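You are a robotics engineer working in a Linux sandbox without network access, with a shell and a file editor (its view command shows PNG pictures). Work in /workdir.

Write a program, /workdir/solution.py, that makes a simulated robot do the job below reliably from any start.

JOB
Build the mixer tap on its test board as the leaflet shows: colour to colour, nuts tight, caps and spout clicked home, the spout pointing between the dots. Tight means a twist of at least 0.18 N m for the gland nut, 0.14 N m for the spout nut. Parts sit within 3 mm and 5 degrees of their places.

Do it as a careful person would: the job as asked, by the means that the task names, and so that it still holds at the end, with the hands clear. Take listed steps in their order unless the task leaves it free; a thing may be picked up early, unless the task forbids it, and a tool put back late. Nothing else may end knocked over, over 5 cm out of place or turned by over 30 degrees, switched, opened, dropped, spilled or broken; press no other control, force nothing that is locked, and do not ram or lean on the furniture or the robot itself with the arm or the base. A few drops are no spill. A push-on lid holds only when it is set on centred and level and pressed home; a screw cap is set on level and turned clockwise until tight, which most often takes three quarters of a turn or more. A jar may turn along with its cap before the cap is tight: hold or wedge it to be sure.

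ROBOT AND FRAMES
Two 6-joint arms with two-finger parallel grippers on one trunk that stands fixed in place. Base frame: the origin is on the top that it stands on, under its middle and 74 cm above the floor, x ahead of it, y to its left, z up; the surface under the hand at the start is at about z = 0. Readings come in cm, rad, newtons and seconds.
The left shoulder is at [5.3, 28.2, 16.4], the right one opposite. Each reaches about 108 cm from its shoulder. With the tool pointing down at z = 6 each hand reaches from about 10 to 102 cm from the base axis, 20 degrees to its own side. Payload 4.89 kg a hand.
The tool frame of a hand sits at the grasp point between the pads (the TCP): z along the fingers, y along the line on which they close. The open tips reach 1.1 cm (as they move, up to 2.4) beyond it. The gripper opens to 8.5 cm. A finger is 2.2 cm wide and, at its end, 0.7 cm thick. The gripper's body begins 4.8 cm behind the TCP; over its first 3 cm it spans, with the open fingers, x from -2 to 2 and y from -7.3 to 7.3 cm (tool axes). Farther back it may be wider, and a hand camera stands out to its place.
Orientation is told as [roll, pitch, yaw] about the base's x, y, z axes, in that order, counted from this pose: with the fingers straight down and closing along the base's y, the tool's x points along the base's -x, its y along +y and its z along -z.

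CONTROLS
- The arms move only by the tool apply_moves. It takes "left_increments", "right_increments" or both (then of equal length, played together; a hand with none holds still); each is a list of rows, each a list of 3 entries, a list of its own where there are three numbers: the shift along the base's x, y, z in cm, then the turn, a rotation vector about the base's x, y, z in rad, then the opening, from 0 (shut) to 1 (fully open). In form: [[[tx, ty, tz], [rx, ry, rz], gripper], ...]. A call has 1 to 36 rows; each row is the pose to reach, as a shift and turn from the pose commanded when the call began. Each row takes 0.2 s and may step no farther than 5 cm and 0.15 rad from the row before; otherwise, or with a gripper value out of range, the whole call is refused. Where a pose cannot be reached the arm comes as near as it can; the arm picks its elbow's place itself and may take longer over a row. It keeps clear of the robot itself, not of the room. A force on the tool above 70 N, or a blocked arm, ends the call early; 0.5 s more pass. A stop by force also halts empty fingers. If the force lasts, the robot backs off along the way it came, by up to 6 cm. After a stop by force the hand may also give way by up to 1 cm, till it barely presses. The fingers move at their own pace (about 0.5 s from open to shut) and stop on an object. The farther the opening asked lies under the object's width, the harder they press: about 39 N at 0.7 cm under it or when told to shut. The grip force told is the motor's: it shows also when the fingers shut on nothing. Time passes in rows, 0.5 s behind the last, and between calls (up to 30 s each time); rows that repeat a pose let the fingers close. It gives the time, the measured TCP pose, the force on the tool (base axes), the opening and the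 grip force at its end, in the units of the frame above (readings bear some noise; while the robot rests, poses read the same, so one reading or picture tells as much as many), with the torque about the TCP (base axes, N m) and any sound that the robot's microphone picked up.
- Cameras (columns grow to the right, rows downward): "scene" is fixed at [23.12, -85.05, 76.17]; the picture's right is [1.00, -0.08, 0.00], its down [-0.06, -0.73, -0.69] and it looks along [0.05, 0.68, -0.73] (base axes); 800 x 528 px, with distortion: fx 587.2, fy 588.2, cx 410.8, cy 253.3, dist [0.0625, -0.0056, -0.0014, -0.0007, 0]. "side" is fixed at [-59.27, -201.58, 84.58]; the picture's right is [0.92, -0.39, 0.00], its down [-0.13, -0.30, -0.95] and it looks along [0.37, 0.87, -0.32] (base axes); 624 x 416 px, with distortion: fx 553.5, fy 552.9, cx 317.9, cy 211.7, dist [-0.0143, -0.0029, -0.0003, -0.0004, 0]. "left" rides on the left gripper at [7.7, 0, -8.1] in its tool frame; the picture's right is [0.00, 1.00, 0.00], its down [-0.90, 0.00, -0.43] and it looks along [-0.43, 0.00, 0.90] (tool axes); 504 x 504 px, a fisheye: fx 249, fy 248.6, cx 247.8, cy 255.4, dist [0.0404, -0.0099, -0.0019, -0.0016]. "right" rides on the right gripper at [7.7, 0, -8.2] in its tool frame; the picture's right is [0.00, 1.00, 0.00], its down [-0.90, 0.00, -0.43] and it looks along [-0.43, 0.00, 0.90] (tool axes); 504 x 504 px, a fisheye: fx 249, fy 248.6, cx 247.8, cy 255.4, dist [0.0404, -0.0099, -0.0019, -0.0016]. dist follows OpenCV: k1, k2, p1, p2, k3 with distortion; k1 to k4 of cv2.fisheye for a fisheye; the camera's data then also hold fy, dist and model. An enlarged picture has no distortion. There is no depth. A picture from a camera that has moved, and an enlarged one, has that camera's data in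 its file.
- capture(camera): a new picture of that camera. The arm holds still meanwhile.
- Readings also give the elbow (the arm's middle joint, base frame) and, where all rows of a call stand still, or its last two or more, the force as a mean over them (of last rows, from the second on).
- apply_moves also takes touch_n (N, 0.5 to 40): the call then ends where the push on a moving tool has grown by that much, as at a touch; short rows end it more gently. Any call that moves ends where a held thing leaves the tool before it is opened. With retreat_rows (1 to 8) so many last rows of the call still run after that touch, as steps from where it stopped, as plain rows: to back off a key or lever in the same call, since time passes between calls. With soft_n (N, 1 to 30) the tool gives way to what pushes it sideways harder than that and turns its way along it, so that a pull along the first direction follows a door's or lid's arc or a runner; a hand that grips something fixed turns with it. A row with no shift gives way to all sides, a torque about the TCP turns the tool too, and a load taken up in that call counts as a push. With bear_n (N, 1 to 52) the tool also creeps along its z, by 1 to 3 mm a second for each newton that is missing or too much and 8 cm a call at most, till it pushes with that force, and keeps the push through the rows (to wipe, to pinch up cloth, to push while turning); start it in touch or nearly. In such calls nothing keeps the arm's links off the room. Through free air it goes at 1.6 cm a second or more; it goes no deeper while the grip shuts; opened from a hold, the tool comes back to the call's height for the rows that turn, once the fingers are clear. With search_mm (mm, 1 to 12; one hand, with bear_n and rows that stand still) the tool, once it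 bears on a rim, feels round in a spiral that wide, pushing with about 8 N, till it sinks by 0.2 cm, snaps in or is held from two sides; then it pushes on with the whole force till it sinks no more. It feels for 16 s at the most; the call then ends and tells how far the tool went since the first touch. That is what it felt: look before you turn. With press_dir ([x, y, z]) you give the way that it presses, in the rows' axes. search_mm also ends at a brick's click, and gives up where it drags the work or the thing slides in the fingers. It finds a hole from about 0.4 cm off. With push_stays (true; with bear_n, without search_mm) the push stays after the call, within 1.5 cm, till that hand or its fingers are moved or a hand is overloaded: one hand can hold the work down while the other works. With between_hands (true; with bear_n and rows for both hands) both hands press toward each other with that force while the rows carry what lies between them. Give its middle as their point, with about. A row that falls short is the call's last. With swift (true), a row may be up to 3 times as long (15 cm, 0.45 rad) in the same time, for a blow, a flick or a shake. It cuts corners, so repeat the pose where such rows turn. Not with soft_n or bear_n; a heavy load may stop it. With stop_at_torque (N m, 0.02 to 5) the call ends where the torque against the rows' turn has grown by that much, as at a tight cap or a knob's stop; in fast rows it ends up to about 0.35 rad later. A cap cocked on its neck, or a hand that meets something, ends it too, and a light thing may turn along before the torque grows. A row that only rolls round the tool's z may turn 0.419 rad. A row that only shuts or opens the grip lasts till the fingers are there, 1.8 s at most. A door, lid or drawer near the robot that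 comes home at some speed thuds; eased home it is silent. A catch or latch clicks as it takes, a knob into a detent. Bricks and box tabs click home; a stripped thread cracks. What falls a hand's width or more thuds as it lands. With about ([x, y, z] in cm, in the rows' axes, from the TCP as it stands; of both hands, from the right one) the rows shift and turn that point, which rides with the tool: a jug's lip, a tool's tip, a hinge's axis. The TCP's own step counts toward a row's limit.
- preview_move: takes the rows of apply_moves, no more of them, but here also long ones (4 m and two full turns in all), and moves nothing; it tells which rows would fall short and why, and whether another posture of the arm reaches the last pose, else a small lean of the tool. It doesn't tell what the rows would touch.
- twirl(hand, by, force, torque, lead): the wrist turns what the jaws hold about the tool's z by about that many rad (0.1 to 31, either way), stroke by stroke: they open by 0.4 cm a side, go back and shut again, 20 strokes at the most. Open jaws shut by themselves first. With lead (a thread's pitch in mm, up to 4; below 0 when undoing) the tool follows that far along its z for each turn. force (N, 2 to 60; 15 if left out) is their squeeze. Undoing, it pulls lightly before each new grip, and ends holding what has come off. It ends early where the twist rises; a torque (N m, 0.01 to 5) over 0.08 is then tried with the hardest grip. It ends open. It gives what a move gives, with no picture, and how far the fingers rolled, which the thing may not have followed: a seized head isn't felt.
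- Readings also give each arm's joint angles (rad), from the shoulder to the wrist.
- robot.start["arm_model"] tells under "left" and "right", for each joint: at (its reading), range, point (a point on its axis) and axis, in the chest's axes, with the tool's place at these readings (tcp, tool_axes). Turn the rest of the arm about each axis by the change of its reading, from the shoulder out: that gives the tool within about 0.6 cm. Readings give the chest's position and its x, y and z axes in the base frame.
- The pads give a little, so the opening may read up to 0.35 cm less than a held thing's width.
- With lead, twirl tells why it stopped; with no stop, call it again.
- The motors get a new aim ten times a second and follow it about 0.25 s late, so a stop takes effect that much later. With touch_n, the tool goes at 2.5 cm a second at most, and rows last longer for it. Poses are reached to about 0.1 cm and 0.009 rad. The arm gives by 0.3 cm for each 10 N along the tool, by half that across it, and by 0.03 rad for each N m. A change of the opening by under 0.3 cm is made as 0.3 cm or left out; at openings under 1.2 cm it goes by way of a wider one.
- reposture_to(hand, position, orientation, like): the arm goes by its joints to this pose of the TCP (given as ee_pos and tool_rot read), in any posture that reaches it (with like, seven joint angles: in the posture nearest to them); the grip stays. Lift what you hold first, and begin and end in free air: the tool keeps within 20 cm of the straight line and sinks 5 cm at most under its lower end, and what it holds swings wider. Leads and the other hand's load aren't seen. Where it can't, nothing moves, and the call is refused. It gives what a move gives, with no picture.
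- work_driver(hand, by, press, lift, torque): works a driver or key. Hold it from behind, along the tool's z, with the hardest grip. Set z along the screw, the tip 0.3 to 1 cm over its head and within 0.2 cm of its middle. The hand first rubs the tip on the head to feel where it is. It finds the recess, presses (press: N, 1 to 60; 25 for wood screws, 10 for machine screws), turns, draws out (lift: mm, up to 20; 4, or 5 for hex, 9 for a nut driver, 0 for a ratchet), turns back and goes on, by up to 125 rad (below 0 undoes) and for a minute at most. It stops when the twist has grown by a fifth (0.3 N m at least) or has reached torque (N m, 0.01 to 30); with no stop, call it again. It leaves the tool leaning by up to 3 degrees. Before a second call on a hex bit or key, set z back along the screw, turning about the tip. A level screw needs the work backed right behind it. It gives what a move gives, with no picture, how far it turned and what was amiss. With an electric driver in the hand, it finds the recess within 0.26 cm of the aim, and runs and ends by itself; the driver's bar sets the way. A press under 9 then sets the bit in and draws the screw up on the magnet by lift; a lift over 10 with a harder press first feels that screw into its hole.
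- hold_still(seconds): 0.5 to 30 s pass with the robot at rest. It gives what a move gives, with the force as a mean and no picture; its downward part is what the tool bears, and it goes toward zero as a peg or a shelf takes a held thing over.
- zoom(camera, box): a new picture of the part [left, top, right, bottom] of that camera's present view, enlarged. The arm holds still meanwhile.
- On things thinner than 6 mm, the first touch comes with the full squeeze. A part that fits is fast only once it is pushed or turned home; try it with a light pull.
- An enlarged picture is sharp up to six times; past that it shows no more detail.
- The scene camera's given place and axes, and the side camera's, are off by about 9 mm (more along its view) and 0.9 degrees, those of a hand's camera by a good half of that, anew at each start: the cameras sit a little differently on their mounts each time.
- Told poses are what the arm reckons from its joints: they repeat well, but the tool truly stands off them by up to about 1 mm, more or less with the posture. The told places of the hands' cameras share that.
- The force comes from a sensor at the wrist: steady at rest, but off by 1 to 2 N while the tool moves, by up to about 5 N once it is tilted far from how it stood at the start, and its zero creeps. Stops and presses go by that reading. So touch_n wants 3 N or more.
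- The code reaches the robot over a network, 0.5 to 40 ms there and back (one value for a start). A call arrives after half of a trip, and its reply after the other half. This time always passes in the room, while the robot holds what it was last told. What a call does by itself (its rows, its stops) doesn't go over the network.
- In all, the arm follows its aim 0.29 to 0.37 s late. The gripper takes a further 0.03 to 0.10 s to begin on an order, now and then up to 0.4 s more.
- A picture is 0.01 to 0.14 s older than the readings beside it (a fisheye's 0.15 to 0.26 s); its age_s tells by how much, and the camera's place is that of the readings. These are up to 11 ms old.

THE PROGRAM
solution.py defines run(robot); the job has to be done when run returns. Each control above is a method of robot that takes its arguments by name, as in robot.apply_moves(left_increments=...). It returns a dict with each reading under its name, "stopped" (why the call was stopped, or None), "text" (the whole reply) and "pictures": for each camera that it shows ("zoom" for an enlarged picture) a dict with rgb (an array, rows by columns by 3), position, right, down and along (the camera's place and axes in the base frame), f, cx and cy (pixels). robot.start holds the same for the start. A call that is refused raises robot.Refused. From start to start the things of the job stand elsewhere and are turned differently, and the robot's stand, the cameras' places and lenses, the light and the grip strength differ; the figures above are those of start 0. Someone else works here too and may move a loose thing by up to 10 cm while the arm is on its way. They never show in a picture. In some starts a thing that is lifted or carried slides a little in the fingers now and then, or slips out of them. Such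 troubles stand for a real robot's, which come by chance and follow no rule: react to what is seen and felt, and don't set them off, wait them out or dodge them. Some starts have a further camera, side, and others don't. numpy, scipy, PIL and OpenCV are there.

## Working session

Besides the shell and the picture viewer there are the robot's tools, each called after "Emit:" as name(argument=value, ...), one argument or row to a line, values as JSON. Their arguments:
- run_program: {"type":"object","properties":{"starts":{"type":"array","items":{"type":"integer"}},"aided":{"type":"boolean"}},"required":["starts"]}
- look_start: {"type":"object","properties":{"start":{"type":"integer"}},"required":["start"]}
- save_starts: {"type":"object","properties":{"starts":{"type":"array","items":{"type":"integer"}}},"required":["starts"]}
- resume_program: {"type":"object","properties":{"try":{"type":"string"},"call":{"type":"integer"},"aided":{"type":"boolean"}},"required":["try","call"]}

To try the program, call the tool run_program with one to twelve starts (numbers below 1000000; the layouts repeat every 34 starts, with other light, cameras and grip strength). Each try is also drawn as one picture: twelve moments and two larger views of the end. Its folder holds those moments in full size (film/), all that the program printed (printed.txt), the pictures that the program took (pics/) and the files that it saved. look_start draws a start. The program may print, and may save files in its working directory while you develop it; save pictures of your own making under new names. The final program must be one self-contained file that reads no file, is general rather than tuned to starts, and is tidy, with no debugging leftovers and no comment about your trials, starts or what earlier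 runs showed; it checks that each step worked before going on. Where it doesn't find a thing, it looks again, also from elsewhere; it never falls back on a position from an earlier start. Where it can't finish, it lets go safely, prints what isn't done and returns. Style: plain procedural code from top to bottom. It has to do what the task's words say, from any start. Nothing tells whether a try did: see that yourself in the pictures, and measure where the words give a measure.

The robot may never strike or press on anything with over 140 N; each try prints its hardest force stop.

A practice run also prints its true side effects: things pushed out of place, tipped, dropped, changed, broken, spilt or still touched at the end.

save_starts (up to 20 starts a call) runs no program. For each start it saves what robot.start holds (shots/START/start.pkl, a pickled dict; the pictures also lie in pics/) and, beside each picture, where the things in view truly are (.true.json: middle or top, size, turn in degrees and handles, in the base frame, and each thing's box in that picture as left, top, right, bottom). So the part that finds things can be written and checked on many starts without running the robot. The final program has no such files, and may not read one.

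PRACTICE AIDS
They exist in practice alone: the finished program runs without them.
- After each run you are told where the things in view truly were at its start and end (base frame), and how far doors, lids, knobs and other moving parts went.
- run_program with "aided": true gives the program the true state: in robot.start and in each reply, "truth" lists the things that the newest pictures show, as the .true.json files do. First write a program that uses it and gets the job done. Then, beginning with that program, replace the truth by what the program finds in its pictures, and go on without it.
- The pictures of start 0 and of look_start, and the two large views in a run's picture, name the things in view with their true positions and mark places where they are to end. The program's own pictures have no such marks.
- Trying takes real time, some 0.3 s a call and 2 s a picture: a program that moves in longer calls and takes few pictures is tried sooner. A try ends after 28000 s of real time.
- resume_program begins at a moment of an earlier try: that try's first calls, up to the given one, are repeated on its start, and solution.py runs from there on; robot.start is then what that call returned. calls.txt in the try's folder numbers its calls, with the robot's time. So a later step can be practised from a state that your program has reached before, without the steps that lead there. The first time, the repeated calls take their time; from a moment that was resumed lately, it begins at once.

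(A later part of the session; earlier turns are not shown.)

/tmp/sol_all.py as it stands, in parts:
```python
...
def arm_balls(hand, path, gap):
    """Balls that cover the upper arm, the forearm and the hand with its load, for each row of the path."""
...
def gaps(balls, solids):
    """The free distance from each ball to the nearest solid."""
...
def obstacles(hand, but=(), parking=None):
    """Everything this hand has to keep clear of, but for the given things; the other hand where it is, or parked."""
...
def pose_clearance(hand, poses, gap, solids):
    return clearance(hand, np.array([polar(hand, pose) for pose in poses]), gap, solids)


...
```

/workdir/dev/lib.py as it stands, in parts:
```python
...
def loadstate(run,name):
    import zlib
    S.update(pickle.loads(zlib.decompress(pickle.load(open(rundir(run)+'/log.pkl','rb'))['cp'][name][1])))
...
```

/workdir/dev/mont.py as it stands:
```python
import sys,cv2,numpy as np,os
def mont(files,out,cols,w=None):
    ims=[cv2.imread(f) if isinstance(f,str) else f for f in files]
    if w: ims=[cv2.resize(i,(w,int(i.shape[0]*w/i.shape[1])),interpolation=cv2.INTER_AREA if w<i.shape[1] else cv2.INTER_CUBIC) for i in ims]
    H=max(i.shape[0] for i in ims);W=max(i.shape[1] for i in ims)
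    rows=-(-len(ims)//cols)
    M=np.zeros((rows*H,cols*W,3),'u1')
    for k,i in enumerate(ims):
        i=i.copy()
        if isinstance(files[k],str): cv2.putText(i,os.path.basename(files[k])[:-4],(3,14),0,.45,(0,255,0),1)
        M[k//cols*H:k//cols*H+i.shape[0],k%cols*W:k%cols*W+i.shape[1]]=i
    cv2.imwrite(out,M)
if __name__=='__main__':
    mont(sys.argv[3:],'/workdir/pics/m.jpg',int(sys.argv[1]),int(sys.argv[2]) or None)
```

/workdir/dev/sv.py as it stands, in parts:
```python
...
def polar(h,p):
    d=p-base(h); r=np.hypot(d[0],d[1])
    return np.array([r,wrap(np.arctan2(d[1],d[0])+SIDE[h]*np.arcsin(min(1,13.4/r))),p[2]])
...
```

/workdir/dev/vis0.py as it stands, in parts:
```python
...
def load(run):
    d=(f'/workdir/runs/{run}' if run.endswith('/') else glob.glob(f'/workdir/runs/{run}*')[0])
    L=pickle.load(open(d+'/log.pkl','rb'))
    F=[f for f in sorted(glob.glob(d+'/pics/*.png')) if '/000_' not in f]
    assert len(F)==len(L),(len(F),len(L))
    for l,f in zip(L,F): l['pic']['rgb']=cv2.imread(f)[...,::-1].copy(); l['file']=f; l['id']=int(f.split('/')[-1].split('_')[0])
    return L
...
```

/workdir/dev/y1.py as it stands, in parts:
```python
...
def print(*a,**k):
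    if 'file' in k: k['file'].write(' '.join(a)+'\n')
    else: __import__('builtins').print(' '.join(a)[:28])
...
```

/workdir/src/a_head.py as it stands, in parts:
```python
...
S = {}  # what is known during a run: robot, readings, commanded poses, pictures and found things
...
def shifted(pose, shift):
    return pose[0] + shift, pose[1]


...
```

Emit:
resume_program(
  try="047_start19",
  call=276,
)

```text
start 19: the program ran to its end; ended at 515 s after 16 calls; force stops 0; side effects: none; picture: runs/051_start19/film.png
truly, at the start (base frame, cm): mixer body middle [36.1, 38.4, 3.1], turned -177.0 degrees; wall rose middle [19.3, -21.9, 0.8], turned -161.0 degrees; union seal middle [15.7, -34.9, 0.4], turned -10.0 degrees; red cartridge middle [36.1, -44.4, 3.5], turned -175.0 degrees; valve cover middle [5.5, 21.9, 1.0], turned -116.0 degrees; cross lever middle [-3.8, -10.3, 0.9], turned -162.0 degrees; wall rose middle [6.8, -28.8, 0.8], turned 112.0 degrees; union seal middle [27.8, -32.7, 0.4], turned 133.0 degrees; blue cartridge middle [34.2, -15.6, 3.5], turned -5.0 degrees; valve cover middle [24.4, 21.9, 1.0], turned -73.0 degrees; cross lever middle [10.9, -6.7, 0.9], turned -39.0 degrees; spout bush middle [39.5, -18.7, 1.6], turned 9.0 degrees; spout ring middle [34.1, -29.2, 0.4], turned -175.0 degrees; gland nut middle [15.3, 23.7, 0.7], turned -62.0 degrees; red index cap middle [35.8, 15.2, 0.6], turned -62.0 degrees; gland nut middle [25.8, 29.5, 0.7], turned -120.0 degrees
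truly, at the end (base frame, cm): mixer body middle [43.0, 54.0, 3.1], turned -150.0 degrees; wall rose middle [21.5, 7.5, 2.6], turned -131.0 degrees; union seal middle [21.5, -7.5, 5.4], turned 69.0 degrees; red cartridge middle [36.1, -44.4, 3.5], turned -175.0 degrees; valve cover middle [5.5, 21.9, 1.0], turned -116.0 degrees; cross lever middle [-3.8, -10.3, 0.9], turned -162.0 degrees; wall rose middle [21.6, -7.5, 2.6], turned 127.0 degrees; union seal middle [21.6, 7.5, 5.4], turned 162.0 degrees; blue cartridge middle [34.2, -15.6, 3.5], turned -5.0 degrees; valve cover middle [24.4, 21.9, 1.0], turned -73.0 degrees; cross lever middle [10.9, -6.7, 0.9], turned -39.0 degrees; spout bush middle [39.5, -18.7, 1.6], turned 9.0 degrees; spout ring middle [34.1, -29.2, 0.4], turned -175.0 degrees; gland nut middle [15.3, 23.7, 0.7], turned -62.0 degrees; red index cap middle [35.8, 15.2, 0.6], turned -62.0 degrees; gland nut middle [25.8, 29.5, 0.7], turned -120.0 degrees
Not fitted: mixer body, cart
```

```bash
cd /workdir && cut -c1-130 runs/051*/log.txt | head -6
```

```text
[276 p-1] CHECKPOINT 4 t=475 real=358 cpu=1
[276 p-1] STEP 4 mixer body 0 None
[276 p-1] choose None
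[291 p0] carry_over None left mixer body ([37.19 38.47 5.45] d<3.4 40.1 0.0>) ([43.87 54.50 5.45] d<30.0 40.1 -0.0>)
[292 p0]   no travel left ([49.83 57.74 22.69] d<30.0 0.0 0.0>)
[292 p0]   no travel left ([49.83 57.74 22.69] d<30.0 0.0 0.0>)
```

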